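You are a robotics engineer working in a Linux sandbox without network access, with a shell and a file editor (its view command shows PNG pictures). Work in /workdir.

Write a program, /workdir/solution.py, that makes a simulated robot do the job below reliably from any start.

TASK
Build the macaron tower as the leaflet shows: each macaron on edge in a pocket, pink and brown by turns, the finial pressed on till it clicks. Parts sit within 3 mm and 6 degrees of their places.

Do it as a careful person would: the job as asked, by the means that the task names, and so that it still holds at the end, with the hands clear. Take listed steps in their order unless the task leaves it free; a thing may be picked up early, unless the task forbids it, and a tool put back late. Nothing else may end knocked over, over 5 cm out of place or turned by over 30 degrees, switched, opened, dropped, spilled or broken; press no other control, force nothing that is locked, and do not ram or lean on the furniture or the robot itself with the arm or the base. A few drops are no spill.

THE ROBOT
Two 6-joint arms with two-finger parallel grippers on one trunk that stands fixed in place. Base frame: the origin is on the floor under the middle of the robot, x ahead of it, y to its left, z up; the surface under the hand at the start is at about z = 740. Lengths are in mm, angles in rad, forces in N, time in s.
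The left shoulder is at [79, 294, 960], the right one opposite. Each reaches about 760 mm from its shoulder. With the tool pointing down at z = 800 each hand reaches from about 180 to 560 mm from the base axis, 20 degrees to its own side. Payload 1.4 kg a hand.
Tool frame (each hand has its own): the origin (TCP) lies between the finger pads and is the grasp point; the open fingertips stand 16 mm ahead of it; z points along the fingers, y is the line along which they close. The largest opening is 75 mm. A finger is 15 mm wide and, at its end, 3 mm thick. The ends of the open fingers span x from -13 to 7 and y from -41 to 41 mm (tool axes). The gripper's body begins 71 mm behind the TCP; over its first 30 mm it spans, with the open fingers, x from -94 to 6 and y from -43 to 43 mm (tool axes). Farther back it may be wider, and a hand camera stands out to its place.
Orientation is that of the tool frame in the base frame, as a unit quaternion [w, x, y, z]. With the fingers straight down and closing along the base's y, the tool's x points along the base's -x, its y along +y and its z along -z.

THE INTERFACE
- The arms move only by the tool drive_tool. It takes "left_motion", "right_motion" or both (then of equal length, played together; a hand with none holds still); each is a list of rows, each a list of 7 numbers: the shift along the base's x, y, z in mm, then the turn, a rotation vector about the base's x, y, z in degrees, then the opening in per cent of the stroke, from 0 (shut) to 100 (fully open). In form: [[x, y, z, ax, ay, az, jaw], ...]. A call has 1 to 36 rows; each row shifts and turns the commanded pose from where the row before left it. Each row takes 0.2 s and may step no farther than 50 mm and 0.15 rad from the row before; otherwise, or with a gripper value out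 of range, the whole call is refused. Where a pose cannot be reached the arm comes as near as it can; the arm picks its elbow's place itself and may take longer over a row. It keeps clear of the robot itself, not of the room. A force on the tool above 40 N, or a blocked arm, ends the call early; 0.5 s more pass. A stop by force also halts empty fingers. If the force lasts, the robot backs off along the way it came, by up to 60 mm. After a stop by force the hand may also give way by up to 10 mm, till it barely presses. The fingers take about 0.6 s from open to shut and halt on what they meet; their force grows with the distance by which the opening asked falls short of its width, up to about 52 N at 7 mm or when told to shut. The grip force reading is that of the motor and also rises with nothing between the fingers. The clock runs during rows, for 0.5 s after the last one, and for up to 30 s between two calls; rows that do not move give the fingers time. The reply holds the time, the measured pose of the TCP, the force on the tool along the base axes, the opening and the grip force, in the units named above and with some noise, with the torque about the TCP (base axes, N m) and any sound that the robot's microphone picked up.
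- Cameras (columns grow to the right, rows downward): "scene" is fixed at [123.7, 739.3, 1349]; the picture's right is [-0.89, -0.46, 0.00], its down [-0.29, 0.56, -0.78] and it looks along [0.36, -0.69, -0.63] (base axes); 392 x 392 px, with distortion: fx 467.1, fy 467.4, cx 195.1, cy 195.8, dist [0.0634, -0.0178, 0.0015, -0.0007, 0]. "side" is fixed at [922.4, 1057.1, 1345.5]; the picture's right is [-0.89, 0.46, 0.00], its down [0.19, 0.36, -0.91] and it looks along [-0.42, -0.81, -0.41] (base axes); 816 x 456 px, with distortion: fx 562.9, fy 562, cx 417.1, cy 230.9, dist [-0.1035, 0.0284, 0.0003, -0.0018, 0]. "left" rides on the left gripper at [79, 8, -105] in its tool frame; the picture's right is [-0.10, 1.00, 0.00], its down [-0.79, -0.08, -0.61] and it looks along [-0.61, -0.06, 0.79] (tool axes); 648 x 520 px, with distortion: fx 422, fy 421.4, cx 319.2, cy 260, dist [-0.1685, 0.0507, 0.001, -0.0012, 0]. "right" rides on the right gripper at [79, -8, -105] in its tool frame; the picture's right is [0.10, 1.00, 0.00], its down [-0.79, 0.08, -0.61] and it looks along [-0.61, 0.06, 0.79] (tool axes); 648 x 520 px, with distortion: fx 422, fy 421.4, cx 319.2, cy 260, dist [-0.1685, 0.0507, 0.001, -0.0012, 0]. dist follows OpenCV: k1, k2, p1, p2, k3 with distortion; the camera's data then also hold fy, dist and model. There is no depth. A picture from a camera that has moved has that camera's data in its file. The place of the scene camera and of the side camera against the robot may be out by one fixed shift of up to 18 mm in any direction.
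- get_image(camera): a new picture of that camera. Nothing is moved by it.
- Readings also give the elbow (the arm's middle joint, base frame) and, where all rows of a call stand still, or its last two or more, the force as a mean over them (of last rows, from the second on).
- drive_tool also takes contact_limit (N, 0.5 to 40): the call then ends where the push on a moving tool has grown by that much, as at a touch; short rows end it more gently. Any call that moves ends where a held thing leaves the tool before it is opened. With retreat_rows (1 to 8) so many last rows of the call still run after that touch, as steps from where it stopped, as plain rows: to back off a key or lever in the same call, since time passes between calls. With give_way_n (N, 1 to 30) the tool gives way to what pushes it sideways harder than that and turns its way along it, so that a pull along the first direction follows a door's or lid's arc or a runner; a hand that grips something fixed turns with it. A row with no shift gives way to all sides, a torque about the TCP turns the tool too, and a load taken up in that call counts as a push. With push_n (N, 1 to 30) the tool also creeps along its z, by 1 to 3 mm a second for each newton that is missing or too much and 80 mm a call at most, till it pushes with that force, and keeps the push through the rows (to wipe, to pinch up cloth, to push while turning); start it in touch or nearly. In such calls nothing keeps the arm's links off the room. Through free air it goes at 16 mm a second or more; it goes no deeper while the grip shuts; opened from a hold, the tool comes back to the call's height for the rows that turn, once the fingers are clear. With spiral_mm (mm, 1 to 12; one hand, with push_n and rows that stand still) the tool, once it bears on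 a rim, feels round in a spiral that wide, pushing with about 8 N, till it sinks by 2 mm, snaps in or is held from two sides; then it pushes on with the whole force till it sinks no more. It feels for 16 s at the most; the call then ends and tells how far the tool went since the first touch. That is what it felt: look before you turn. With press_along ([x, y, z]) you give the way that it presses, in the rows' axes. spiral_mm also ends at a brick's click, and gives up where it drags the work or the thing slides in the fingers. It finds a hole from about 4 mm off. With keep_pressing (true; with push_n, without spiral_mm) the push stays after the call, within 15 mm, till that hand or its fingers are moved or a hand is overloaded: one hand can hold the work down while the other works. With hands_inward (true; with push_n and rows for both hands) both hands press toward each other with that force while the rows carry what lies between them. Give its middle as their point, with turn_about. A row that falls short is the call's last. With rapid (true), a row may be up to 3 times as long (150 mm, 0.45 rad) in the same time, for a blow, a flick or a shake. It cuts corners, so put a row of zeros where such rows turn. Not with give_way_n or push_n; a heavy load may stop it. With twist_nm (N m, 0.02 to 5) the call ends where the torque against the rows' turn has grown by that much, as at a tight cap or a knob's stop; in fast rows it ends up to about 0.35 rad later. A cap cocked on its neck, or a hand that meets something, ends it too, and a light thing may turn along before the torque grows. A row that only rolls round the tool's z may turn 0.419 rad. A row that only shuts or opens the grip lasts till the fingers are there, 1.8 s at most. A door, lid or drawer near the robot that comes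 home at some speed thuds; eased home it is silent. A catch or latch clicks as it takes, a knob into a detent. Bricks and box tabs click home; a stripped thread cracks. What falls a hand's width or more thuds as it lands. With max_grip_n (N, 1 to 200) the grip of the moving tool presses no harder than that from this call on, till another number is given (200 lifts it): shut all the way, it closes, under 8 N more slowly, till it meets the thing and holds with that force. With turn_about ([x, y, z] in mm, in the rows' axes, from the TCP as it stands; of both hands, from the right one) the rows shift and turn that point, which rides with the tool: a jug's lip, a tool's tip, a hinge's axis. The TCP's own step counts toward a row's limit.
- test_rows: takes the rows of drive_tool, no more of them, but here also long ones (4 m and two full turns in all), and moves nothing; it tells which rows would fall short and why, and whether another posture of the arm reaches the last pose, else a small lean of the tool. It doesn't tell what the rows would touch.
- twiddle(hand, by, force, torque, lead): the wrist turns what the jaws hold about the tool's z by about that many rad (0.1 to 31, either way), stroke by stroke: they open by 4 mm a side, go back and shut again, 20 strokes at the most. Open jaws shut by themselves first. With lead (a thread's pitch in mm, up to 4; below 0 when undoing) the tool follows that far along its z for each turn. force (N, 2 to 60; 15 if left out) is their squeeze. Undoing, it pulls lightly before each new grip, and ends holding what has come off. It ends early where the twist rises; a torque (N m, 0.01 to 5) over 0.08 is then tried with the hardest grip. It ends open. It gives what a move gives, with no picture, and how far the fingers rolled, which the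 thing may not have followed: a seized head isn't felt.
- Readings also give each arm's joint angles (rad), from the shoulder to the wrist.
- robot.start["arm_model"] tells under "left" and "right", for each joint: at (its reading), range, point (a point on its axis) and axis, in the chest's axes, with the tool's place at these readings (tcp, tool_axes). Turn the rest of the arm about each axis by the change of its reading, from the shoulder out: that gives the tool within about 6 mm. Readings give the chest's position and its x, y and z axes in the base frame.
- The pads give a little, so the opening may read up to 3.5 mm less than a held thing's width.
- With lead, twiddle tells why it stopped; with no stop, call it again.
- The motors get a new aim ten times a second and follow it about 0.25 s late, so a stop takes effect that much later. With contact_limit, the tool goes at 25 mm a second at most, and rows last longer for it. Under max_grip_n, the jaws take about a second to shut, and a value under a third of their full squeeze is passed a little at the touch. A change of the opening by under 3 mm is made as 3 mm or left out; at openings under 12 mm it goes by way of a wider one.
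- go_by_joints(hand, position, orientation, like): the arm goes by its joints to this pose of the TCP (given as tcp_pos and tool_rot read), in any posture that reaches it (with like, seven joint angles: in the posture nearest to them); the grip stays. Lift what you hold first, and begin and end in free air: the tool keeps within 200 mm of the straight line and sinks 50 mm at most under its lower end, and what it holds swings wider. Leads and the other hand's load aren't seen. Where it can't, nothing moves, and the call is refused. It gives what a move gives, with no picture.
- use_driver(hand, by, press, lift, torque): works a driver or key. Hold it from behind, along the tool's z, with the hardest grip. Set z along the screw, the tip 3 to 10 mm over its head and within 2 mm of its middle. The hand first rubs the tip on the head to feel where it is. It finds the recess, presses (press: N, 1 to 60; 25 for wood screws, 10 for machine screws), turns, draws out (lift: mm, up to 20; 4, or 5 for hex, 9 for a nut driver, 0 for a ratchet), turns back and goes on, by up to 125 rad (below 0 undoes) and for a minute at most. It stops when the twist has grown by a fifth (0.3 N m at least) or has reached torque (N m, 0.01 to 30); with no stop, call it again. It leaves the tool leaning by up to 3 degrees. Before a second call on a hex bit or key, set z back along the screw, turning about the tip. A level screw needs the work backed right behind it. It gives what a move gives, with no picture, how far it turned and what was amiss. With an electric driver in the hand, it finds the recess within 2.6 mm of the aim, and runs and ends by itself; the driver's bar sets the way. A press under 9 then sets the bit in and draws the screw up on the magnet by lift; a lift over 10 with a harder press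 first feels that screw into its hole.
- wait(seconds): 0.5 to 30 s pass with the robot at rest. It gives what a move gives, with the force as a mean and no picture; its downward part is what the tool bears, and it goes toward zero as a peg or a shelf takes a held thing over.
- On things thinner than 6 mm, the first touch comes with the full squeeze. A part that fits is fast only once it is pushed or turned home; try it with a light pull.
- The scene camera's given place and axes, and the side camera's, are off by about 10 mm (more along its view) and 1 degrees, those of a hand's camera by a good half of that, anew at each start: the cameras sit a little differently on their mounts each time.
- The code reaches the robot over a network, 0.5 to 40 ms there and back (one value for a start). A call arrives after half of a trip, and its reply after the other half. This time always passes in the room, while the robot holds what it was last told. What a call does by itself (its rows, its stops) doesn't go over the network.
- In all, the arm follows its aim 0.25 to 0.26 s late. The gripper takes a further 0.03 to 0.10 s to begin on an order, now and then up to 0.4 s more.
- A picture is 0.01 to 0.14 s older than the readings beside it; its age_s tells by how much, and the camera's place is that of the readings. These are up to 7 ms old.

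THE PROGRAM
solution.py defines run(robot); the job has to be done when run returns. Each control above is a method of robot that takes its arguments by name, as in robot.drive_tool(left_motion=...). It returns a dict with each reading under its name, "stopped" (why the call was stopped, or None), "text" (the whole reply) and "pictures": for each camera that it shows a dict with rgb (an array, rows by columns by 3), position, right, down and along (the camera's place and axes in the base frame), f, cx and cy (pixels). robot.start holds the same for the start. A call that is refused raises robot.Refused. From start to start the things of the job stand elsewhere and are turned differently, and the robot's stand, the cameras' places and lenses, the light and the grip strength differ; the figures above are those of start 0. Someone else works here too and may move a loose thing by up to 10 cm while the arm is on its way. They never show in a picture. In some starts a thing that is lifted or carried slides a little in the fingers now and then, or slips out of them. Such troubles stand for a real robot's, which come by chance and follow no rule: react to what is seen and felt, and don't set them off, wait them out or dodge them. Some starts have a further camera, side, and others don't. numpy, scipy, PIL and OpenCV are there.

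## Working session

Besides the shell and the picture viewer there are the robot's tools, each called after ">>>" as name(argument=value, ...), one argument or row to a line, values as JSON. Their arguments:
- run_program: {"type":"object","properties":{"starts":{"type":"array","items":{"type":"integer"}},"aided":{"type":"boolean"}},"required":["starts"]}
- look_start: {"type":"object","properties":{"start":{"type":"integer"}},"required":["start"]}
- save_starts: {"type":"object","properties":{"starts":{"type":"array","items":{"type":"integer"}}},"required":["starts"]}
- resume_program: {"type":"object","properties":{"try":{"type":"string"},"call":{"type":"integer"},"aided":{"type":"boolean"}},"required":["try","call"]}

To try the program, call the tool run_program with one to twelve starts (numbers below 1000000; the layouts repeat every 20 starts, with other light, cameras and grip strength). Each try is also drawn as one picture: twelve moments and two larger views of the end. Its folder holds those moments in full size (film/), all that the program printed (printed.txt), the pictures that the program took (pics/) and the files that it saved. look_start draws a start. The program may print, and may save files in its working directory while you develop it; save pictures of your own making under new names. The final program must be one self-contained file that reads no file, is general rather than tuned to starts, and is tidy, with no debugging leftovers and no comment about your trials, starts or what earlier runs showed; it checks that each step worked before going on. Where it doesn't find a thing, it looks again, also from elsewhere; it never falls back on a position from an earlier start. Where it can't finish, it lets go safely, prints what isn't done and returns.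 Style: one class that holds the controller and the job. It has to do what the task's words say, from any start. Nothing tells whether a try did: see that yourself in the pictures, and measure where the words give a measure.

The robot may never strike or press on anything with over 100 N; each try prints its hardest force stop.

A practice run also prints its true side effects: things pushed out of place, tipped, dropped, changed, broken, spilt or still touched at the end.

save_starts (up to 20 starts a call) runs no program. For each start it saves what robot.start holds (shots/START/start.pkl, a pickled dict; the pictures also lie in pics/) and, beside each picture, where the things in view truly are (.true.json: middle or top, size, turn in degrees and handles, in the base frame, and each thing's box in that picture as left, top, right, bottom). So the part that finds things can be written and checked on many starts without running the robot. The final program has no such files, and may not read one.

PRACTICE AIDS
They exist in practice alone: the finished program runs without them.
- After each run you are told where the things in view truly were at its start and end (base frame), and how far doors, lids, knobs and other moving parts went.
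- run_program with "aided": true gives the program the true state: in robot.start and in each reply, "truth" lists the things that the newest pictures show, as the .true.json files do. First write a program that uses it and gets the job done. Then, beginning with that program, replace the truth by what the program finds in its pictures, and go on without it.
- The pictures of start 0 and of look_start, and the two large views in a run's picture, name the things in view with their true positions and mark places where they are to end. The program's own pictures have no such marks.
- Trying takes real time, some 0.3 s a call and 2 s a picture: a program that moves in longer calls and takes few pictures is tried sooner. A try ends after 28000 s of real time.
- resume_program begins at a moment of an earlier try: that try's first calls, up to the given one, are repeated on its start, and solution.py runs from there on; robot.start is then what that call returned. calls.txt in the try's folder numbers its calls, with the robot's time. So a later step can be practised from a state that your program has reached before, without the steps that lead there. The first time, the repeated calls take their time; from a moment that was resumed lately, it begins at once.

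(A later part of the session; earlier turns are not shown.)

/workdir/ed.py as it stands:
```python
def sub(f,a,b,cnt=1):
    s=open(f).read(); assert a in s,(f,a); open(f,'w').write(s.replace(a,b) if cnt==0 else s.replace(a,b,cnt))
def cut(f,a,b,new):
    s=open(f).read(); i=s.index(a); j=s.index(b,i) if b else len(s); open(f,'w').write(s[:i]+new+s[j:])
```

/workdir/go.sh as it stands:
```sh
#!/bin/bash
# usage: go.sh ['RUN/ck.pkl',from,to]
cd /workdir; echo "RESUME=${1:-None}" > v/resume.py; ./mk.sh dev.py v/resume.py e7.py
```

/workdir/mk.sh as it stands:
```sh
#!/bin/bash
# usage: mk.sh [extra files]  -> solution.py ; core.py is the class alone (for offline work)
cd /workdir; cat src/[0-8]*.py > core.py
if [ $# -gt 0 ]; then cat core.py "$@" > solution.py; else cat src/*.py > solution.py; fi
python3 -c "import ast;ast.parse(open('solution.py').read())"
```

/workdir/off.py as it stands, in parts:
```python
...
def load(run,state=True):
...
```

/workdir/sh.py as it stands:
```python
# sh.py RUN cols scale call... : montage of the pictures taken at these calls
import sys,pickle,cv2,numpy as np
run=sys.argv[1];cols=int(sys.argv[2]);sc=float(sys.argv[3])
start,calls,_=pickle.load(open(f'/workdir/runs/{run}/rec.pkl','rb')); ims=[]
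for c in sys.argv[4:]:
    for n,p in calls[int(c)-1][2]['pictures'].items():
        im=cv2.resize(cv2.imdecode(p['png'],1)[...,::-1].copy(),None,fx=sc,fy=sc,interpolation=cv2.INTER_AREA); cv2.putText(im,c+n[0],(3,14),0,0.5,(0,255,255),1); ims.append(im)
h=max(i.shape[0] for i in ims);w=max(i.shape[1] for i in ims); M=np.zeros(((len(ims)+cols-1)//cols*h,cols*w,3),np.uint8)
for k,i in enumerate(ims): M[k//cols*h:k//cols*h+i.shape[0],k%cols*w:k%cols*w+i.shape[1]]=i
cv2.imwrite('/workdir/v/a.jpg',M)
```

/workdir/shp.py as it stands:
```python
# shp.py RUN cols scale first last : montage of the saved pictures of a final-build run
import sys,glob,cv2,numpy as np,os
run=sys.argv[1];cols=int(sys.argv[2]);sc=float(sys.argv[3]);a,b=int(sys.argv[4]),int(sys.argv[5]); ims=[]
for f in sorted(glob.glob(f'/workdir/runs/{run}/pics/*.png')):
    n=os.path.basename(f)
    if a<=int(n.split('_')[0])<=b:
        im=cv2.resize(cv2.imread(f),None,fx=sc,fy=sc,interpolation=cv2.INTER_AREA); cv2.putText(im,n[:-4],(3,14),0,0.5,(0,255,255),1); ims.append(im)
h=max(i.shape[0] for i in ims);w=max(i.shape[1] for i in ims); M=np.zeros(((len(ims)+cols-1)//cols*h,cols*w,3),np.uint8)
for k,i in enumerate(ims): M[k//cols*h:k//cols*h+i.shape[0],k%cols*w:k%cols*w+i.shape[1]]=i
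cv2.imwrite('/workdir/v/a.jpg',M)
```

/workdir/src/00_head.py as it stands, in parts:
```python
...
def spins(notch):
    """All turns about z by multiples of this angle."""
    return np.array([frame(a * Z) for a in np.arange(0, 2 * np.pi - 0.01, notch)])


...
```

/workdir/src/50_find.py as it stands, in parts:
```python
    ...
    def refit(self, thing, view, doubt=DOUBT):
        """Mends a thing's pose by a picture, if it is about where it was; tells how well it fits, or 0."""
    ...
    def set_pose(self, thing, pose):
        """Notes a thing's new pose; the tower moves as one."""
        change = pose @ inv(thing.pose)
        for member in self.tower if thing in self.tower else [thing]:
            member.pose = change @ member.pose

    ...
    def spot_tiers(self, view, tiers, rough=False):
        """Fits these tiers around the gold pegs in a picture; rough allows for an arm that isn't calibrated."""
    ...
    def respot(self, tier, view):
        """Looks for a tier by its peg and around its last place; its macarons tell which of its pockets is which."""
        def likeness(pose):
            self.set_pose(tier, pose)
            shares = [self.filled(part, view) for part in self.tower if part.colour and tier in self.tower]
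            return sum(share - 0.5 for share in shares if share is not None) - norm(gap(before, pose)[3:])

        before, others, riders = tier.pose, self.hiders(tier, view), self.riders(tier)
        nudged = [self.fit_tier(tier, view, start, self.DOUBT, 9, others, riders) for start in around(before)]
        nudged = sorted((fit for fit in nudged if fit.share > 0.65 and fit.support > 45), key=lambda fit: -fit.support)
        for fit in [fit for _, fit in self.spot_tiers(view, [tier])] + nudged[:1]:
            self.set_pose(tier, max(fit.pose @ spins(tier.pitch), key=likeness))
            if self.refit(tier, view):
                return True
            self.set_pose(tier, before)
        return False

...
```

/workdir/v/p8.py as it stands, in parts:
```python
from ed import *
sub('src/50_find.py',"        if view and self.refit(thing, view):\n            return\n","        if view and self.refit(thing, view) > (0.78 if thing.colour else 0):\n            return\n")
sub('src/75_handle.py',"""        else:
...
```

View /workdir/v/a.jpg

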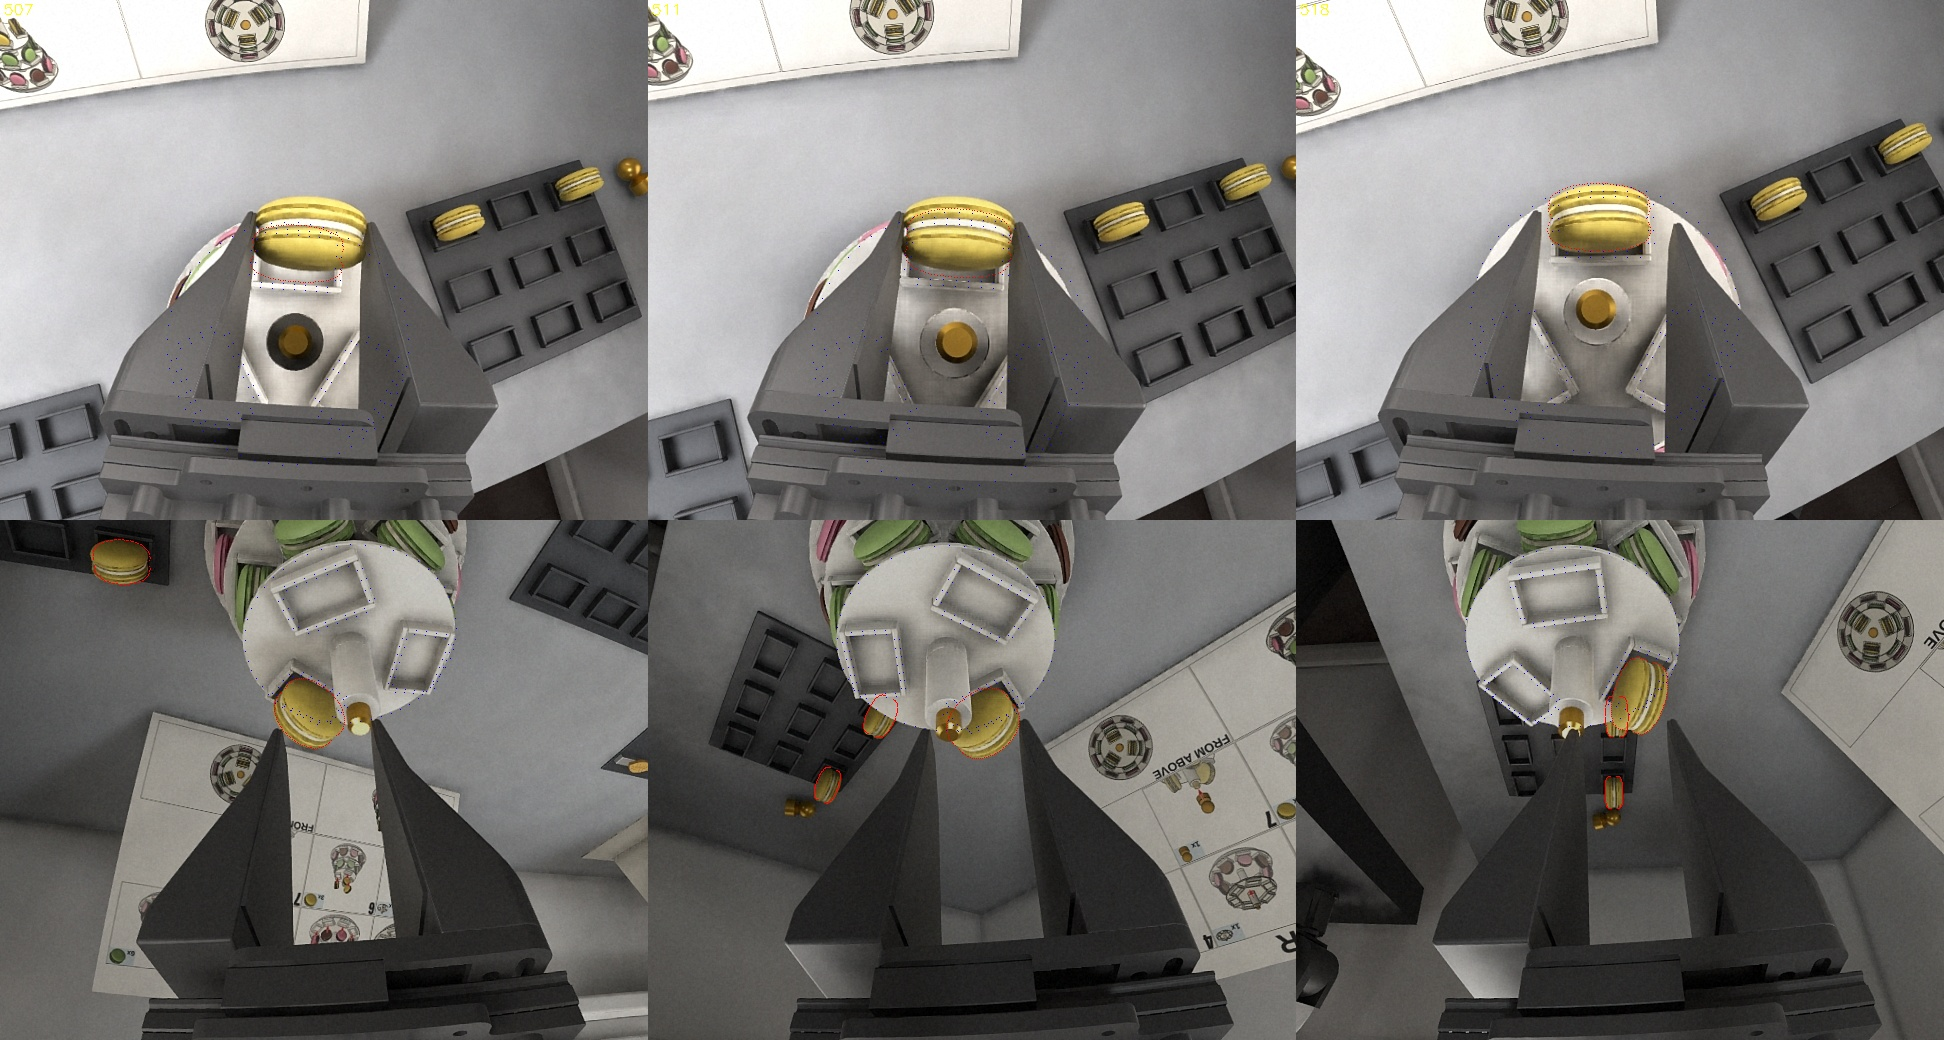

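```bash
cd /workdir && export OMP_NUM_THREADS=1 && python3 - <<'E'
from ed import *
f='src/50_find.py'
sub(f,'''        for fit in [fit for _, fit in self.spot_tiers(view, [tier])] + nudged[:1]:
            self.set_pose(tier, max(fit.pose @ spins(tier.pitch), key=likeness))
            if self.refit(tier, view):
''','''        for fit in nudged[:1] + [fit for _, fit in self.spot_tiers(view, [tier])]:
            self.set_pose(tier, max(fit.pose @ spins(tier.pitch), key=likeness))
            if self.refit(tier, view) > 0.65:
''')
sub(f,'"""Looks for a tier by its peg and around its last place;','"""Looks for a tier around its last place and by its peg;')
E
cat e10.py; cat v/seed.py; cat replay.py; cat sm.sh; grep -h "refit" runs/0[34]*/log.txt | wc -l; grep -h -A1 " spot " runs/03[4-9]*/log.txt runs/04*/log.txt | grep refit | awk '{print $8}' | sort | tr '\n' ' '
```

```text
class Dropper(Rec):
    cut=None
    def drive_tool(s,**k):
        if s.cut is not None:
            key=[a for a in k if a.endswith('_motion')][0]; rows=k[key]; n=3+int(s.cut*max(len(rows)-7,1))
            k[key]=rows[:n]+[r[:6]+[s.open] for r in rows[n:n+3]]; s.cut=None
            r=Rec.__getattr__(s,'drive_tool')(**k); s.log('INJECTED',n,len(rows),r[key[:-6]+'tcp_pos']); r=dict(r); r['stopped']='injected drop'; return r
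        return Rec.__getattr__(s,'drive_tool')(**k)
class Clumsy(TowerBuilder):
    def take(s,way):
        TowerBuilder.take(s,way)
        if way.thing is s.tiers[0]: return
        kind='macaron' if 'macaron' in way.thing.name else way.thing.name
        s.seen[kind]=s.seen.get(kind,0)+1
        if s.seen[kind] in s.when.get(kind,()):
            s.robot.cut=s.rng.random()**1.5; s.robot.open=(way.arm.width+8)/75*100
NAMES=['survey','centre','large','stackm','medium','stacks','small','crown','last']
def run(robot):
    R=Dropper(robot); b=Clumsy(R); b.log=R.log
    b.rng=g=np.random.default_rng(int(abs(robot.start['left_tcp_pos'][0])*10)+SEED); b.seen={}
    b.when={'macaron':(int(g.integers(1,8)),int(g.integers(11,16)),int(g.integers(18,22))),['finial','medium tier','small tier'][int(g.integers(3))]:(1,)}
    b.log('WHEN',b.when)
    try:
        for name,step in zip(NAMES,b.steps()):
            b.insist(*step[1:]); b.log('DONE',name,b.tiers[0].pose[:3,3]); check(b,name)
        for a in b.arms: b.park(a)
        print('BUILT')
    except Exception: b.log(traceback.format_exc()); print('EXC')
    finally: R.save(b)
SEED=0
import pickle,sys,os,cv2,importlib.util
class End(BaseException): pass
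class Fake:
    class Refused(Exception): pass
    def __init__(s,run):
        s.start,s.calls,_=pickle.load(open(f'/workdir/runs/{run}/rec.pkl','rb')); s.i=0
    def __getattr__(s,n):
        def call(**k):
            if s.i>=len(s.calls) or s.calls[s.i][0]!=n or (n=='get_image' and s.calls[s.i][1]!=k): print('replay ends at',s.i,'of',len(s.calls)); raise End()
            r=dict(s.calls[s.i][2]); s.i+=1
            r['pictures']={c:dict(p,rgb=cv2.imdecode(p['png'],1)) for c,p in r['pictures'].items()}
            return r
        return call
os.makedirs('/tmp/rp',exist_ok=True); os.chdir('/tmp/rp'); sys.path.insert(0,'/workdir'); import solution
try: solution.run(Fake(sys.argv[1]))
except End: pass
#!/bin/bash
# summary of runs
for r in "$@"; do echo "== $r"; python3 - "$r" <<'P'
import sys,re
L=open(f'/workdir/runs/{sys.argv[1]}/log.txt').read().split('\n')
res=[];ways=[];last=''
for l in L:
    if 'RESULT' in l:
        v=[float(x) for x in re.findall(r'-?\d+\.\d*',l.split('RESULT')[1])]; res.append('%.0f/%.0f'%(max(abs(v[1]),abs(v[2])),max(abs(v[3]),abs(v[4]))))
    elif ' WAY ' in l:
        w=l.split(' WAY ')[1]; t=w.split(']')[1].split(); ways.append(w[0].upper()+w.split()[1][0]+('r' if t[1].startswith(('41','39')) else '')+'%.0f'%float(t[0]))
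    elif 'STACKED' in l:
        v=[float(x) for x in re.findall(r'-?\d+\.\d*',l.split('STACKED')[1])]
        if abs(v[2])<30: res.append('S%.0f,%.0f,%.0f/%.0f/%.0f'%(*v[:3],max(abs(v[3]),abs(v[4])),v[5]))
    elif 'pressed' in l:
        v=[float(x) for x in re.findall(r'-?\d+\.?\d*',l.split('pressed')[1])]
        if v[0]>1: ways.append('(%.0f:%.0f,%.0f,%.0f)'%tuple(v[:4]))
    elif 'heard: snap' in l: ways.append('SNAP')
    elif re.search('TROUBLE|TEXT|Error|FOUND|DONE (centre|last)',l): print(l[:170]) if l[l.find(']'):][:60]!=last else 0; last=l[l.find(']'):][:60]
print(*ways);print(*res)
P
done
7947
0.91 0.91 0.94 0.95 0.95 0.95 0.95 0.96 0.96 0.97 0.97 0.97 0.97 0.97 0.97 0.97 0.98 0.98 0.98 0.98 0.98 0.98 0.98 0.99 0.99 0.99 0.99 0.99 0.99 0.99 0.99 0.99 0.99 0.99 0.99 0.99 0.99 0.99 0.99 0.99 0.99 0.99 0.99 0.99 0.99 0.99 0.99 0.99 0.99 1.00 1.00 1.00 1.00 1.00 1.00 1.00 1.00 1.00 1.00 1.00 1.00 1.00 1.00 1.00 1.00 1.00 1.00 1.00 1.00 1.00 1.00 1.00 1.00 1.00 1.00 1.00 1.00 1.00 1.00 1.00 1.00 1.00 1.00 1.00 1.00 
```

```bash
cd /workdir && export OMP_NUM_THREADS=1 && ./go.sh && timeout 500 python3 replay.py 046_start143; tail -3 /tmp/rp/log.txt | cut -c1-200; echo "SEED=7" > v/seed.py; ./mk.sh dev.py v/seed.py e10.py; python3 -c "import ast;ast.parse(open('solution.py').read())"
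```

```text
replay ends at 554 of 660
[553 p130 1042s] RESULT [-0.5  -1.44 -0.88] [-0.63  0.77]
[553 p130 1042s] DONE small [420.44  88.17 768.91]
[553 p130 1042s] WAY right finial [ 462.86 -293.84  748.44] 12.21 23.50 [ 0.18  1.28  0.8   1.34  1.77 -0.55] [ 1.24  1.28  0.77  0.89  1.91 -1.93] False False
```

>>> run_program(
  starts=[200,201,202,203,204,205,206,207,208,209],
  aided=true,
)

```text
start 200: the program ran to its end; ended at 1849 s after 772 calls; force stops 0; side effects: none; picture: runs/047_start200/film.png
truly, at the start (base frame, mm): large tier middle [477.0, 40.0, 785.0], turned -105.0 degrees; pink macaron middle [314.0, 231.0, 765.0], turned -102.0 degrees; brown macaron middle [369.0, 219.0, 765.0], turned -102.0 degrees; pink macaron middle [328.0, 295.0, 765.0], turned -102.0 degrees; brown macaron middle [383.0, 283.0, 765.0], turned -102.0 degrees; pink macaron middle [342.0, 360.0, 765.0], turned -102.0 degrees; brown macaron middle [397.0, 348.0, 765.0], turned -102.0 degrees; pink macaron middle [356.0, 424.0, 765.0], turned -102.0 degrees; brown macaron middle [410.0, 413.0, 765.0], turned -102.0 degrees; medium tier middle [599.0, 363.0, 774.0], turned 167.0 degrees; green macaron middle [356.0, -264.0, 765.0], turned -91.0 degrees; green macaron middle [358.0, -198.0, 765.0], turned -91.0 degrees; green macaron middle [360.0, -132.0, 765.0], turned -91.0 degrees; green macaron middle [300.0, -263.0, 765.0], turned -91.0 degrees; green macaron middle [302.0, -197.0, 765.0], turned -91.0 degrees; green macaron middle [304.0, -131.0, 765.0], turned -91.0 degrees
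truly, at the end (base frame, mm): large tier middle [388.0, 32.0, 785.0], turned -107.0 degrees; pink macaron middle [350.0, 99.0, 787.0], turned 29.0 degrees; brown macaron middle [418.0, 21.0, 777.0], turned -130.0 degrees; pink macaron middle [456.0, 68.0, 787.0], turned 118.0 degrees; brown macaron middle [368.0, -41.0, 787.0], turned 164.0 degrees; pink macaron middle [426.0, -34.0, 787.0], turned 28.0 degrees; brown macaron middle [410.0, 106.0, 787.0], turned 163.0 degrees; pink macaron middle [320.0, -3.0, 787.0], turned 118.0 degrees; brown macaron middle [315.0, 52.0, 787.0], turned -106.0 degrees; medium tier middle [387.0, 32.0, 852.0], turned 148.0 degrees; green macaron middle [414.0, -18.0, 843.0], turned -153.0 degrees; green macaron middle [358.0, -16.0, 843.0], turned -32.0 degrees; green macaron middle [332.0, 33.0, 843.0], turned 88.0 degrees; green macaron middle [362.0, 81.0, 843.0], turned -152.0 degrees; green macaron middle [418.0, 80.0, 843.0], turned -32.0 degrees; green macaron middle [443.0, 31.0, 843.0], turned -92.0 degrees
EXC

start 201: the program ran to its end; ended at 1010 s after 432 calls; force stops 0; side effects: mac large0 on the floor; picture: runs/047_start201/film.png
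truly, at the start (base frame, mm): large tier middle [448.0, -108.0, 785.0], turned 87.0 degrees; pink macaron middle [366.0, 91.0, 765.0], turned -91.0 degrees; brown macaron middle [422.0, 90.0, 765.0], turned -91.0 degrees; pink macaron middle [366.0, 157.0, 765.0], turned -91.0 degrees; brown macaron middle [422.0, 156.0, 765.0], turned -91.0 degrees; pink macaron middle [367.0, 223.0, 765.0], turned -91.0 degrees; brown macaron middle [423.0, 222.0, 765.0], turned -91.0 degrees; pink macaron middle [367.0, 289.0, 765.0], turned -91.0 degrees; brown macaron middle [423.0, 288.0, 765.0], turned -91.0 degrees; medium tier middle [557.0, 109.0, 774.0], turned 170.0 degrees; green macaron middle [421.0, -442.0, 765.0], turned -84.0 degrees; green macaron middle [414.0, -377.0, 765.0], turned -84.0 degrees; green macaron middle [407.0, -311.0, 765.0], turned -84.0 degrees; green macaron middle [365.0, -448.0, 765.0], turned -84.0 degrees; green macaron middle [358.0, -383.0, 765.0], turned -84.0 degrees; green macaron middle [351.0, -317.0, 765.0], turned -84.0 degrees
truly, at the end (base frame, mm): large tier middle [413.0, -79.0, 785.0], turned 97.0 degrees; pink macaron middle [910.0, 677.0, 21.0], turned -71.0 degrees; brown macaron middle [366.0, -138.0, 787.0], turned -38.0 degrees; pink macaron middle [488.0, -71.0, 787.0], turned -83.0 degrees; brown macaron middle [472.0, -127.0, 787.0], turned -128.0 degrees; pink macaron middle [424.0, -154.0, 787.0], turned -173.0 degrees; brown macaron middle [354.0, -32.0, 787.0], turned -128.0 degrees; pink macaron middle [338.0, -87.0, 787.0], turned 97.0 degrees; brown macaron middle [458.0, -18.0, 787.0], turned 142.0 degrees; medium tier middle [557.0, 109.0, 774.0], turned 170.0 degrees; green macaron middle [414.0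, -377.0, 765.0], turned -84.0 degrees; green macaron middle [407.0, -311.0, 765.0], turned -84.0 degrees; small tier middle [733.0, -437.0, 774.0], turned -79.0 degrees; yellow macaron middle [476.0, -437.0, 765.0], turned -84.0 degrees; yellow macaron middle [469.0, -371.0, 765.0], turned -84.0 degrees; yellow macaron middle [463.0, -305.0, 765.0], turned -84.0 degrees
EXC

start 202: the program ran to its end; ended at 1689 s after 458 calls; force stops 0; side effects: none; picture: runs/047_start202/film.png
truly, at the start (base frame, mm): large tier middle [547.0, 40.0, 785.0], turned -98.0 degrees; pink macaron middle [362.0, 237.0, 765.0], turned -90.0 degrees; brown macaron middle [418.0, 236.0, 765.0], turned -90.0 degrees; pink macaron middle [363.0, 303.0, 765.0], turned -90.0 degrees; brown macaron middle [419.0, 302.0, 765.0], turned -90.0 degrees; pink macaron middle [363.0, 369.0, 765.0], turned -90.0 degrees; brown macaron middle [419.0, 368.0, 765.0], turned -90.0 degrees; pink macaron middle [364.0, 435.0, 765.0], turned -90.0 degrees; brown macaron middle [420.0, 434.0, 765.0], turned -90.0 degrees; medium tier middle [614.0, 313.0, 774.0], turned 69.0 degrees; green macaron middle [453.0, -275.0, 765.0], turned -84.0 degrees; green macaron middle [446.0, -209.0, 765.0], turned -84.0 degrees; green macaron middle [439.0, -144.0, 765.0], turned -84.0 degrees; green macaron middle [398.0, -281.0, 765.0], turned -84.0 degrees; green macaron middle [390.0, -215.0, 765.0], turned -84.0 degrees; green macaron middle [383.0, -150.0, 765.0], turned -84.0 degrees
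truly, at the end (base frame, mm): large tier middle [422.0, 24.0, 785.0], turned -94.0 degrees; pink macaron middle [418.0, 62.0, 777.0], turned -135.0 degrees; brown macaron middle [472.0, -33.0, 787.0], turned -141.0 degrees; pink macaron middle [414.0, -51.0, 787.0], turned 176.0 degrees; brown macaron middle [363.0, -23.0, 787.0], turned 131.0 degrees; pink macaron middle [499.0, 16.0, 787.0], turned -94.0 degrees; brown macaron middle [538.0, 326.0, 751.0], turned 173.0 degrees; pink macaron middle [347.0, 31.0, 787.0], turned 86.0 degrees; brown macaron middle [372.0, 82.0, 787.0], turned -140.0 degrees; medium tier middle [521.0, 179.0, 774.0], turned -38.0 degrees; green macaron middle [453.0, -275.0, 765.0], turned -84.0 degrees; green macaron middle [446.0, -209.0, 765.0], turned -84.0 degrees; green macaron middle [439.0, -144.0, 765.0], turned -84.0 degrees; green macaron middle [398.0, -281.0, 765.0], turned -84.0 degrees; green macaron middle [390.0, -215.0, 765.0], turned -84.0 degrees; green macaron middle [383.0, -150.0, 765.0], turned -84.0 degrees
EXC

start 203: the program ran to its end; ended at 1891 s after 780 calls; force stops 0; side effects: mac small1 on the floor; picture: runs/047_start203/film.png
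truly, at the start (base frame, mm): large tier middle [452.0, 101.0, 785.0], turned -75.0 degrees; pink macaron middle [348.0, 285.0, 765.0], turned -91.0 degrees; brown macaron middle [404.0, 284.0, 765.0], turned -91.0 degrees; pink macaron middle [348.0, 351.0, 765.0], turned -91.0 degrees; brown macaron middle [404.0, 350.0, 765.0], turned -91.0 degrees; pink macaron middle [349.0, 417.0, 765.0], turned -91.0 degrees; brown macaron middle [405.0, 416.0, 765.0], turned -91.0 degrees; pink macaron middle [350.0, 483.0, 765.0], turned -91.0 degrees; brown macaron middle [406.0, 482.0, 765.0], turned -91.0 degrees; medium tier middle [543.0, 345.0, 774.0], turned -95.0 degrees; green macaron middle [418.0, -205.0, 765.0], turned -89.0 degrees; green macaron middle [417.0, -139.0, 765.0], turned -89.0 degrees; green macaron middle [415.0, -73.0, 765.0], turned -89.0 degrees; green macaron middle [362.0, -207.0, 765.0], turned -89.0 degrees; green macaron middle [361.0, -141.0, 765.0], turned -89.0 degrees; green macaron middle [359.0, -75.0, 765.0], turned -89.0 degrees
truly, at the end (base frame, mm): large tier middle [418.0, 87.0, 785.0], turned -81.0 degrees; pink macaron middle [404.0, 162.0, 787.0], turned -171.0 degrees; brown macaron middle [375.0, 24.0, 787.0], turned 145.0 degrees; pink macaron middle [343.0, 74.0, 787.0], turned 99.0 degrees; brown macaron middle [356.0, 132.0, 787.0], turned -129.0 degrees; pink macaron middle [432.0, 12.0, 787.0], turned -171.0 degrees; brown macaron middle [481.0, 43.0, 787.0], turned -126.0 degrees; pink macaron middle [492.0, 101.0, 787.0], turned 99.0 degrees; brown macaron middle [463.0, 148.0, 787.0], turned 144.0 degrees; medium tier middle [418.0, 87.0, 852.0], turned 69.0 degrees; green macaron middle [375.0, 50.0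, 843.0], turned 129.0 degrees; green macaron middle [364.0, 106.0, 843.0], turned -111.0 degrees; green macaron middle [461.0, 122.0, 843.0], turned -50.0 degrees; green macaron middle [425.0, 31.0, 843.0], turned -170.0 degrees; green macaron middle [408.0, 142.0, 843.0], turned -171.0 degrees; green macaron middle [470.0, 67.0, 843.0], turned 69.0 degrees
EXC

start 204: the program ran to its end; ended at 1445 s after 646 calls; force stops 0; side effects: none; picture: runs/047_start204/film.png
truly, at the start (base frame, mm): large tier middle [574.0, -47.0, 785.0], turned 95.0 degrees; pink macaron middle [344.0, 102.0, 765.0], turned -93.0 degrees; brown macaron middle [400.0, 99.0, 765.0], turned -93.0 degrees; pink macaron middle [347.0, 168.0, 765.0], turned -93.0 degrees; brown macaron middle [403.0, 165.0, 765.0], turned -93.0 degrees; pink macaron middle [350.0, 234.0, 765.0], turned -93.0 degrees; brown macaron middle [406.0, 231.0, 765.0], turned -93.0 degrees; pink macaron middle [354.0, 300.0, 765.0], turned -93.0 degrees; brown macaron middle [410.0, 297.0, 765.0], turned -93.0 degrees; medium tier middle [613.0, 217.0, 774.0], turned 176.0 degrees; green macaron middle [424.0, -395.0, 765.0], turned -92.0 degrees; green macaron middle [426.0, -329.0, 765.0], turned -92.0 degrees; green macaron middle [428.0, -263.0, 765.0], turned -92.0 degrees; green macaron middle [368.0, -393.0, 765.0], turned -92.0 degrees; green macaron middle [370.0, -327.0, 765.0], turned -92.0 degrees; green macaron middle [372.0, -261.0, 765.0], turned -92.0 degrees
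truly, at the end (base frame, mm): large tier middle [412.0, -60.0, 785.0], turned 93.0 degrees; pink macaron middle [468.0, -113.0, 787.0], turned -132.0 degrees; brown macaron middle [487.0, -56.0, 787.0], turned 93.0 degrees; pink macaron middle [359.0, -116.0, 787.0], turned -42.0 degrees; brown macaron middle [411.0, 16.0, 787.0], turned 1.0 degrees; pink macaron middle [462.0, -3.0, 787.0], turned -42.0 degrees; brown macaron middle [414.0, -136.0, 787.0], turned 4.0 degrees; pink macaron middle [357.0, -10.0, 787.0], turned 47.0 degrees; brown macaron middle [337.0, -66.0, 787.0], turned 92.0 degrees; medium tier middle [413.0, -60.0, 852.0], turned 136.0 degrees; green macaron middle [428.0, -114.0, 843.0], turned 15.0 degrees; green macaron middle [466.0, -75.0, 843.0], turned 76.0 degrees; green macaron middle [452.0, -20.0, 843.0], turned -44.0 degrees; green macaron middle [359.0, -49.0, 843.0], turned 76.0 degrees; green macaron middle [372.0, -99.0, 843.0], turned -44.0 degrees; green macaron middle [395.0, -7.0, 843.0], turned -164.0 degrees
EXC

start 205: the program ran to its end; ended at 61 s after 26 calls; force stops 0; side effects: none; picture: runs/047_start205/film.png
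truly, at the start (base frame, mm): large tier middle [399.0, -82.0, 785.0], turned 0.0 degrees; pink macaron middle [246.0, 92.0, 765.0], turned -91.0 degrees; brown macaron middle [302.0, 91.0, 765.0], turned -91.0 degrees; pink macaron middle [247.0, 158.0, 765.0], turned -91.0 degrees; brown macaron middle [303.0, 157.0, 765.0], turned -91.0 degrees; pink macaron middle [247.0, 224.0, 765.0], turned -91.0 degrees; brown macaron middle [303.0, 223.0, 765.0], turned -91.0 degrees; pink macaron middle [248.0, 290.0, 765.0], turned -91.0 degrees; brown macaron middle [304.0, 289.0, 765.0], turned -91.0 degrees; medium tier middle [460.0, 201.0, 774.0], turned 6.0 degrees; green macaron middle [340.0, -454.0, 765.0], turned -92.0 degrees; green macaron middle [342.0, -388.0, 765.0], turned -92.0 degrees; green macaron middle [345.0, -322.0, 765.0], turned -92.0 degrees; green macaron middle [284.0, -452.0, 765.0], turned -92.0 degrees; green macaron middle [286.0, -386.0, 765.0], turned -92.0 degrees; green macaron middle [289.0, -320.0, 765.0], turned -92.0 degrees
truly, at the end (base frame, mm): large tier middle [399.0, -82.0, 785.0], turned 0.0 degrees; pink macaron middle [246.0, 92.0, 765.0], turned -91.0 degrees; brown macaron middle [302.0, 91.0, 765.0], turned -91.0 degrees; pink macaron middle [247.0, 158.0, 765.0], turned -91.0 degrees; brown macaron middle [303.0, 157.0, 765.0], turned -91.0 degrees; pink macaron middle [247.0, 224.0, 765.0], turned -91.0 degrees; brown macaron middle [303.0, 223.0, 765.0], turned -91.0 degrees; pink macaron middle [248.0, 290.0, 765.0], turned -91.0 degrees; brown macaron middle [304.0, 289.0, 765.0], turned -91.0 degrees; medium tier middle [460.0, 201.0, 774.0], turned 6.0 degrees; green macaron middle [340.0, -454.0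, 765.0], turned -92.0 degrees; green macaron middle [342.0, -388.0, 765.0], turned -92.0 degrees; green macaron middle [345.0, -322.0, 765.0], turned -92.0 degrees; green macaron middle [284.0, -452.0, 765.0], turned -92.0 degrees; green macaron middle [286.0, -386.0, 765.0], turned -92.0 degrees; green macaron middle [289.0, -320.0, 765.0], turned -92.0 degrees
  return _methods._mean(a, axis=axis, dtype=dtype,
  ret = um.true_divide(
EXC

start 206: the program ran to its end; ended at 1739 s after 772 calls; force stops 2, the hardest at 42 N; side effects: mac small2 is still touched; mac holder right is still touched; picture: runs/047_start206/film.png
truly, at the start (base frame, mm): large tier middle [566.0, -49.0, 785.0], turned -87.0 degrees; pink macaron middle [355.0, 124.0, 765.0], turned -89.0 degrees; brown macaron middle [411.0, 125.0, 765.0], turned -89.0 degrees; pink macaron middle [354.0, 190.0, 765.0], turned -89.0 degrees; brown macaron middle [410.0, 191.0, 765.0], turned -89.0 degrees; pink macaron middle [353.0, 256.0, 765.0], turned -89.0 degrees; brown macaron middle [409.0, 257.0, 765.0], turned -89.0 degrees; pink macaron middle [351.0, 322.0, 765.0], turned -89.0 degrees; brown macaron middle [407.0, 323.0, 765.0], turned -89.0 degrees; medium tier middle [565.0, 217.0, 774.0], turned 102.0 degrees; green macaron middle [448.0, -379.0, 765.0], turned -79.0 degrees; green macaron middle [435.0, -314.0, 765.0], turned -79.0 degrees; green macaron middle [423.0, -249.0, 765.0], turned -79.0 degrees; green macaron middle [393.0, -390.0, 765.0], turned -79.0 degrees; green macaron middle [380.0, -325.0, 765.0], turned -79.0 degrees; green macaron middle [368.0, -260.0, 765.0], turned -79.0 degrees
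truly, at the end (base frame, mm): large tier middle [425.0, -35.0, 785.0], turned -90.0 degrees; pink macaron middle [427.0, -111.0, 787.0], turned -179.0 degrees; brown macaron middle [479.0, 21.0, 787.0], turned -45.0 degrees; pink macaron middle [501.0, -37.0, 787.0], turned -90.0 degrees; brown macaron middle [479.0, -88.0, 787.0], turned 45.0 degrees; pink macaron middle [350.0, -33.0, 787.0], turned -90.0 degrees; brown macaron middle [371.0, -86.0, 787.0], turned -45.0 degrees; pink macaron middle [427.0, 41.0, 787.0], turned 1.0 degrees; brown macaron middle [373.0, 19.0, 787.0], turned -135.0 degrees; medium tier middle [425.0, -35.0, 852.0], turned 59.0 degrees; green macaron middle [473.0, -8.0, 843.0], turned -60.0 degrees; green macaron middle [423.0, -90.0, 843.0], turned -1.0 degrees; green macaron middle [376.0, -63.0, 843.0], turned 119.0 degrees; green macaron middle [424.0, 22.0, 843.0], turned -1.0 degrees; green macaron middle [474.0, -61.0, 843.0], turned 59.0 degrees; green macaron middle [376.0, -5.0, 843.0], turned 59.0 degrees
EXC

start 207: the program ran to its end; ended at 1217 s after 692 calls; force stops 1, the hardest at 40 N; side effects: none; picture: runs/047_start207/film.png
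truly, at the start (base frame, mm): large tier middle [451.0, 8.0, 785.0], turned 87.0 degrees; pink macaron middle [326.0, 172.0, 765.0], turned -82.0 degrees; brown macaron middle [381.0, 179.0, 765.0], turned -82.0 degrees; pink macaron middle [317.0, 237.0, 765.0], turned -82.0 degrees; brown macaron middle [373.0, 245.0, 765.0], turned -82.0 degrees; pink macaron middle [308.0, 302.0, 765.0], turned -82.0 degrees; brown macaron middle [364.0, 310.0, 765.0], turned -82.0 degrees; pink macaron middle [299.0, 368.0, 765.0], turned -82.0 degrees; brown macaron middle [355.0, 375.0, 765.0], turned -82.0 degrees; medium tier middle [533.0, 308.0, 774.0], turned 85.0 degrees; green macaron middle [354.0, -282.0, 765.0], turned -87.0 degrees; green macaron middle [351.0, -216.0, 765.0], turned -87.0 degrees; green macaron middle [347.0, -150.0, 765.0], turned -87.0 degrees; green macaron middle [298.0, -284.0, 765.0], turned -87.0 degrees; green macaron middle [295.0, -219.0, 765.0], turned -87.0 degrees; green macaron middle [291.0, -153.0, 765.0], turned -87.0 degrees
truly, at the end (base frame, mm): large tier middle [362.0, 11.0, 785.0], turned 86.0 degrees; pink macaron middle [306.0, -38.0, 787.0], turned 130.0 degrees; brown macaron middle [357.0, -64.0, 787.0], turned -4.0 degrees; pink macaron middle [312.0, 68.0, 787.0], turned -147.0 degrees; brown macaron middle [437.0, 6.0, 787.0], turned -95.0 degrees; pink macaron middle [413.0, -46.0, 787.0], turned 41.0 degrees; brown macaron middle [369.0, 88.0, 787.0], turned 176.0 degrees; pink macaron middle [420.0, 59.0, 787.0], turned 131.0 degrees; brown macaron middle [286.0, 17.0, 787.0], turned -94.0 degrees; medium tier middle [362.0, 11.0, 852.0], turned 11.0 degrees; green macaron middle [415.0, -10.0, 843.0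], turned 71.0 degrees; green macaron middle [349.0, 67.0, 843.0], turned -169.0 degrees; green macaron middle [319.0, -27.0, 843.0], turned 131.0 degrees; green macaron middle [372.0, -44.0, 843.0], turned -169.0 degrees; green macaron middle [308.0, 29.0, 843.0], turned -109.0 degrees; green macaron middle [407.0, 47.0, 843.0], turned -49.0 degrees
BUILT

start 208: the program ran to its end; ended at 1651 s after 720 calls; force stops 0; side effects: mac small2 on the floor; picture: runs/047_start208/film.png
truly, at the start (base frame, mm): large tier middle [475.0, 110.0, 785.0], turned -90.0 degrees; pink macaron middle [291.0, 265.0, 765.0], turned -92.0 degrees; brown macaron middle [347.0, 264.0, 765.0], turned -92.0 degrees; pink macaron middle [293.0, 331.0, 765.0], turned -92.0 degrees; brown macaron middle [349.0, 330.0, 765.0], turned -92.0 degrees; pink macaron middle [294.0, 397.0, 765.0], turned -92.0 degrees; brown macaron middle [350.0, 396.0, 765.0], turned -92.0 degrees; pink macaron middle [296.0, 463.0, 765.0], turned -92.0 degrees; brown macaron middle [352.0, 462.0, 765.0], turned -92.0 degrees; medium tier middle [552.0, 339.0, 774.0], turned -112.0 degrees; green macaron middle [383.0, -207.0, 765.0], turned -90.0 degrees; green macaron middle [383.0, -141.0, 765.0], turned -90.0 degrees; green macaron middle [384.0, -75.0, 765.0], turned -90.0 degrees; green macaron middle [327.0, -207.0, 765.0], turned -90.0 degrees; green macaron middle [327.0, -141.0, 765.0], turned -90.0 degrees; green macaron middle [328.0, -75.0, 765.0], turned -90.0 degrees
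truly, at the end (base frame, mm): large tier middle [364.0, 88.0, 785.0], turned -106.0 degrees; pink macaron middle [437.0, 66.0, 787.0], turned 74.0 degrees; brown macaron middle [430.0, 125.0, 787.0], turned -60.0 degrees; pink macaron middle [344.0, 15.0, 787.0], turned 159.0 degrees; brown macaron middle [325.0, 155.0, 787.0], turned -151.0 degrees; pink macaron middle [385.0, 162.0, 787.0], turned -16.0 degrees; brown macaron middle [297.0, 51.0, 787.0], turned -61.0 degrees; pink macaron middle [292.0, 109.0, 787.0], turned 74.0 degrees; brown macaron middle [373.0, 51.0, 777.0], turned -175.0 degrees; medium tier middle [364.0, 89.0, 852.0], turned 107.0 degrees; green macaron middle [309.0, 74.0, 843.0], turned -74.0 degrees; green macaron middle [322.0, 126.0, 843.0], turned -133.0 degrees; green macaron middle [353.0, 33.0, 843.0], turned 167.0 degrees; green macaron middle [374.0, 144.0, 843.0], turned -13.0 degrees; green macaron middle [418.0, 103.0, 843.0], turned 107.0 degrees; green macaron middle [404.0, 49.0, 843.0], turned 47.0 degrees
EXC

start 209: the program ran to its end; ended at 1303 s after 677 calls; force stops 0; side effects: none; picture: runs/047_start209/film.png
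truly, at the start (base frame, mm): large tier middle [428.0, 13.0, 785.0], turned 89.0 degrees; pink macaron middle [381.0, 186.0, 765.0], turned -88.0 degrees; brown macaron middle [437.0, 188.0, 765.0], turned -88.0 degrees; pink macaron middle [379.0, 252.0, 765.0], turned -88.0 degrees; brown macaron middle [435.0, 254.0, 765.0], turned -88.0 degrees; pink macaron middle [377.0, 318.0, 765.0], turned -88.0 degrees; brown macaron middle [433.0, 320.0, 765.0], turned -88.0 degrees; pink macaron middle [375.0, 384.0, 765.0], turned -88.0 degrees; brown macaron middle [431.0, 386.0, 765.0], turned -88.0 degrees; medium tier middle [605.0, 289.0, 774.0], turned -102.0 degrees; green macaron middle [419.0, -313.0, 765.0], turned -84.0 degrees; green macaron middle [412.0, -247.0, 765.0], turned -84.0 degrees; green macaron middle [406.0, -182.0, 765.0], turned -84.0 degrees; green macaron middle [363.0, -319.0, 765.0], turned -84.0 degrees; green macaron middle [356.0, -253.0, 765.0], turned -84.0 degrees; green macaron middle [350.0, -187.0, 765.0], turned -84.0 degrees
truly, at the end (base frame, mm): large tier middle [407.0, -5.0, 785.0], turned 85.0 degrees; pink macaron middle [399.0, -81.0, 787.0], turned -5.0 degrees; brown macaron middle [456.0, -62.0, 787.0], turned -140.0 degrees; pink macaron middle [413.0, 70.0, 787.0], turned -5.0 degrees; brown macaron middle [464.0, 45.0, 787.0], turned -49.0 degrees; pink macaron middle [332.0, 2.0, 787.0], turned 84.0 degrees; brown macaron middle [351.0, -54.0, 787.0], turned 130.0 degrees; pink macaron middle [482.0, -11.0, 787.0], turned -95.0 degrees; brown macaron middle [360.0, 54.0, 787.0], turned 40.0 degrees; medium tier middle [407.0, -5.0, 852.0], turned 145.0 degrees; green macaron middle [375.0, -51.0,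 843.0], turned -35.0 degrees; green macaron middle [382.0, 45.0, 843.0], turned -155.0 degrees; green macaron middle [433.0, -55.0, 843.0], turned 25.0 degrees; green macaron middle [440.0, 41.0, 843.0], turned 144.0 degrees; green macaron middle [463.0, -12.0, 843.0], turned -95.0 degrees; green macaron middle [351.0, 2.0, 843.0], turned -96.0 degrees
BUILT
```

```bash
cd /workdir; tail -22 runs/047_start205/log.txt | cut -c1-200; python3 sh.py 047_start205 6 0.45 $(python3 -c "
import pickle
s,c,_=pickle.load(open('runs/047_start205/rec.pkl','rb'))
print(*[i+1 for i,x in enumerate(c) if x[0]=='get_image'])")
```

```text
[0 p0 0s] WHEN {'macaron': (3, 14, 21), 'medium tier': (1,)}
[26 p12 61s] Traceback (most recent call last):
  File "solution.py", line 1814, in run
    b.insist(*step[1:]); b.log('DONE',name,b.tiers[0].pose[:3,3]); check(b,name)
    ~~~~~~~~^^^^^^^^^^^
  File "solution.py", line 1709, in insist
    if step(*arguments):
       ~~~~^^^^^^^^^^^^
  File "solution.py", line 1146, in survey
    views = self.find_tiers()
  File "solution.py", line 1111, in find_tiers
    self.fence(views)
    ~~~~~~~~~~^^^^^^^
  File "solution.py", line 1195, in fence
    foot = self.find_foot(views, middle @ shift(90 * X), 340)
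  File "solution.py", line 1187, in find_foot
    nearest = min(far for score, far, _, _ in lines if score >= min(best, 0.6 * best))
ValueError: min() iterable argument is empty
```

View /workdir/v/a.jpg

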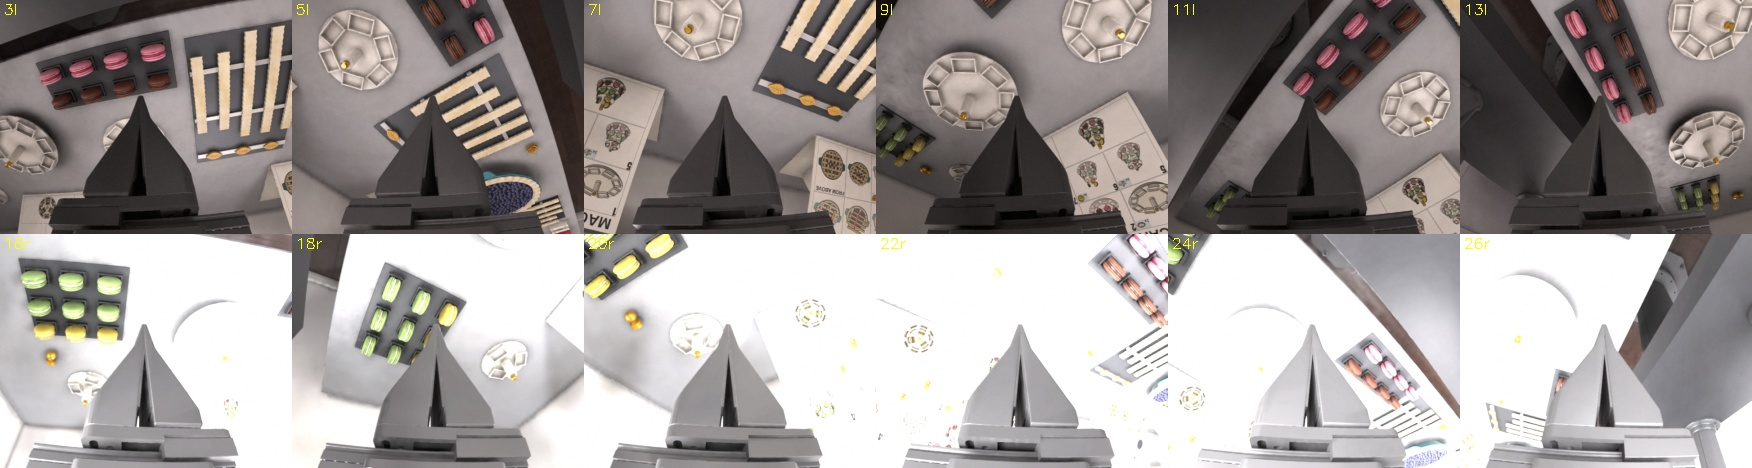

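```bash
cd /workdir && export OMP_NUM_THREADS=1 && cat > t94.py <<'E'
import glob,cv2,numpy as np,os,re
rows={}
for d in sorted(glob.glob('runs/0[2-9]*_start*')):
    n=int(re.findall(r'start(\d+)',d)[0])
    for cam in('left','right'):
        fs=sorted(glob.glob(f'{d}/pics/*_{cam}.png'),key=lambda f:int(os.path.basename(f).split('_')[0]))
        if len(fs)<7 or (n,cam) in rows: continue
        ims=[cv2.imread(f)[:400:4,::4] for f in fs[:12]]
        sat=[(i.min(2)>250).mean() for i in ims]; med=[np.median(i) for i in ims]
        rows[n,cam]=(d[5:],cam,round(sat[0],2),int(med[0]),round(np.mean(sat[1:]),2),int(np.median(med[1:])))
R=sorted(rows.values(),key=lambda r:-r[5]); print(len(R))
for r in R[:14]+R[-8:]: print(*r)
print(np.percentile([r[5] for r in R],[5,25,50,75,95]),np.percentile([r[3] for r in R],[5,25,50,75,95]))
E
python3 t94.py; python3 shp.py 047_start205 4 0.6 0 0
```

```text
138
047_start205 right 0.54 254 0.55 253
042_start109 right 0.02 125 0.06 177
039_start82 left 0.0 130 0.03 172
039_start74 left 0.04 178 0.04 171
047_start201 right 0.01 124 0.03 170
042_start101 right 0.0 104 0.03 168
044_start132 left 0.0 159 0.01 163
044_start131 left 0.0 163 0.0 161
042_start102 left 0.0 116 0.01 158
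044_start127 left 0.0 137 0.0 158
042_start111 left 0.0 157 0.02 157
044_start129 right 0.01 116 0.01 157
045_start136 left 0.0 138 0.0 157
039_start76 left 0.0 151 0.01 156
045_start144 right 0.0 97 0.0 87
044_start134 right 0.0 65 0.0 85
039_start73 right 0.0 86 0.0 84
043_start120 right 0.0 65 0.0 82
044_start125 right 0.0 84 0.0 82
044_start130 right 0.0 80 0.0 79
042_start105 right 0.0 79 0.0 73
047_start207 right 0.0 67 0.0 68
[ 86.7  109.25 121.5  138.75 161.3 ] [ 68.    89.   107.5  123.75 157.15]
```

View /workdir/v/a.jpg

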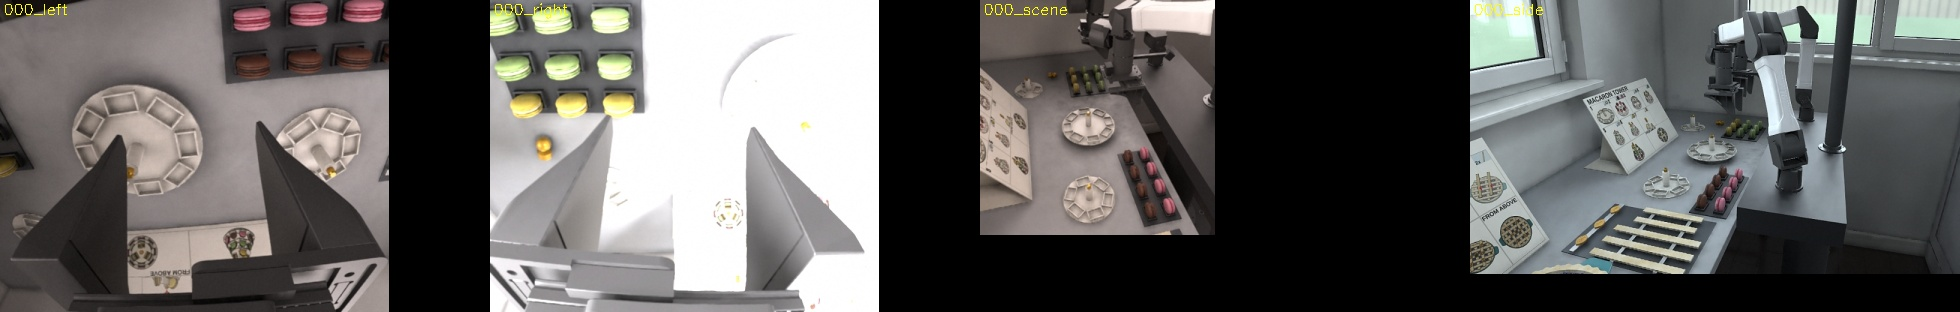

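>>> save_starts(
  starts=[1005,1025,1045,1065,1085,1105,1125,1145,1165,1185,1000,1001,1002,1003,1004,1006,1007,1008,1009,1010],
)

```text
shots/1005: start.pkl, pics/000_scene.true.json, pics/000_right.true.json, pics/000_left.true.json, pics/000_side.true.json
shots/1025: start.pkl, pics/000_scene.true.json, pics/000_right.true.json, pics/000_left.true.json, pics/000_side.true.json
shots/1045: start.pkl, pics/000_scene.true.json, pics/000_right.true.json, pics/000_left.true.json, pics/000_side.true.json
shots/1065: start.pkl, pics/000_scene.true.json, pics/000_right.true.json, pics/000_left.true.json, pics/000_side.true.json
shots/1085: start.pkl, pics/000_scene.true.json, pics/000_right.true.json, pics/000_left.true.json, pics/000_side.true.json
shots/1105: start.pkl, pics/000_scene.true.json, pics/000_right.true.json, pics/000_left.true.json, pics/000_side.true.json
shots/1125: start.pkl, pics/000_scene.true.json, pics/000_right.true.json, pics/000_left.true.json, pics/000_side.true.json
shots/1145: start.pkl, pics/000_scene.true.json, pics/000_right.true.json, pics/000_left.true.json, pics/000_side.true.json
shots/1165: start.pkl, pics/000_scene.true.json, pics/000_right.true.json, pics/000_left.true.json, pics/000_side.true.json
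shots/1185: start.pkl, pics/000_scene.true.json, pics/000_right.true.json, pics/000_left.true.json, pics/000_side.true.json
shots/1000: start.pkl, pics/000_scene.true.json, pics/000_right.true.json, pics/000_left.true.json, pics/000_side.true.json
shots/1001: start.pkl, pics/000_scene.true.json, pics/000_right.true.json, pics/000_left.true.json, pics/000_side.true.json
shots/1002: start.pkl, pics/000_scene.true.json, pics/000_right.true.json, pics/000_left.true.json, pics/000_side.true.json
shots/1003: start.pkl, pics/000_scene.true.json, pics/000_right.true.json, pics/000_left.true.json, pics/000_side.true.json
shots/1004: start.pkl, pics/000_scene.true.json, pics/000_right.true.json, pics/000_left.true.json, pics/000_side.true.json
shots/1006: start.pkl, pics/000_scene.true.json, pics/000_right.true.json, pics/000_left.true.json, pics/000_side.true.json
shots/1007: start.pkl, pics/000_scene.true.json, pics/000_right.true.json, pics/000_left.true.json, pics/000_side.true.json
shots/1008: start.pkl, pics/000_scene.true.json, pics/000_right.true.json, pics/000_left.true.json, pics/000_side.true.json
shots/1009: start.pkl, pics/000_scene.true.json, pics/000_right.true.json, pics/000_left.true.json, pics/000_side.true.json
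shots/1010: start.pkl, pics/000_scene.true.json, pics/000_right.true.json, pics/000_left.true.json, pics/000_side.true.json
```

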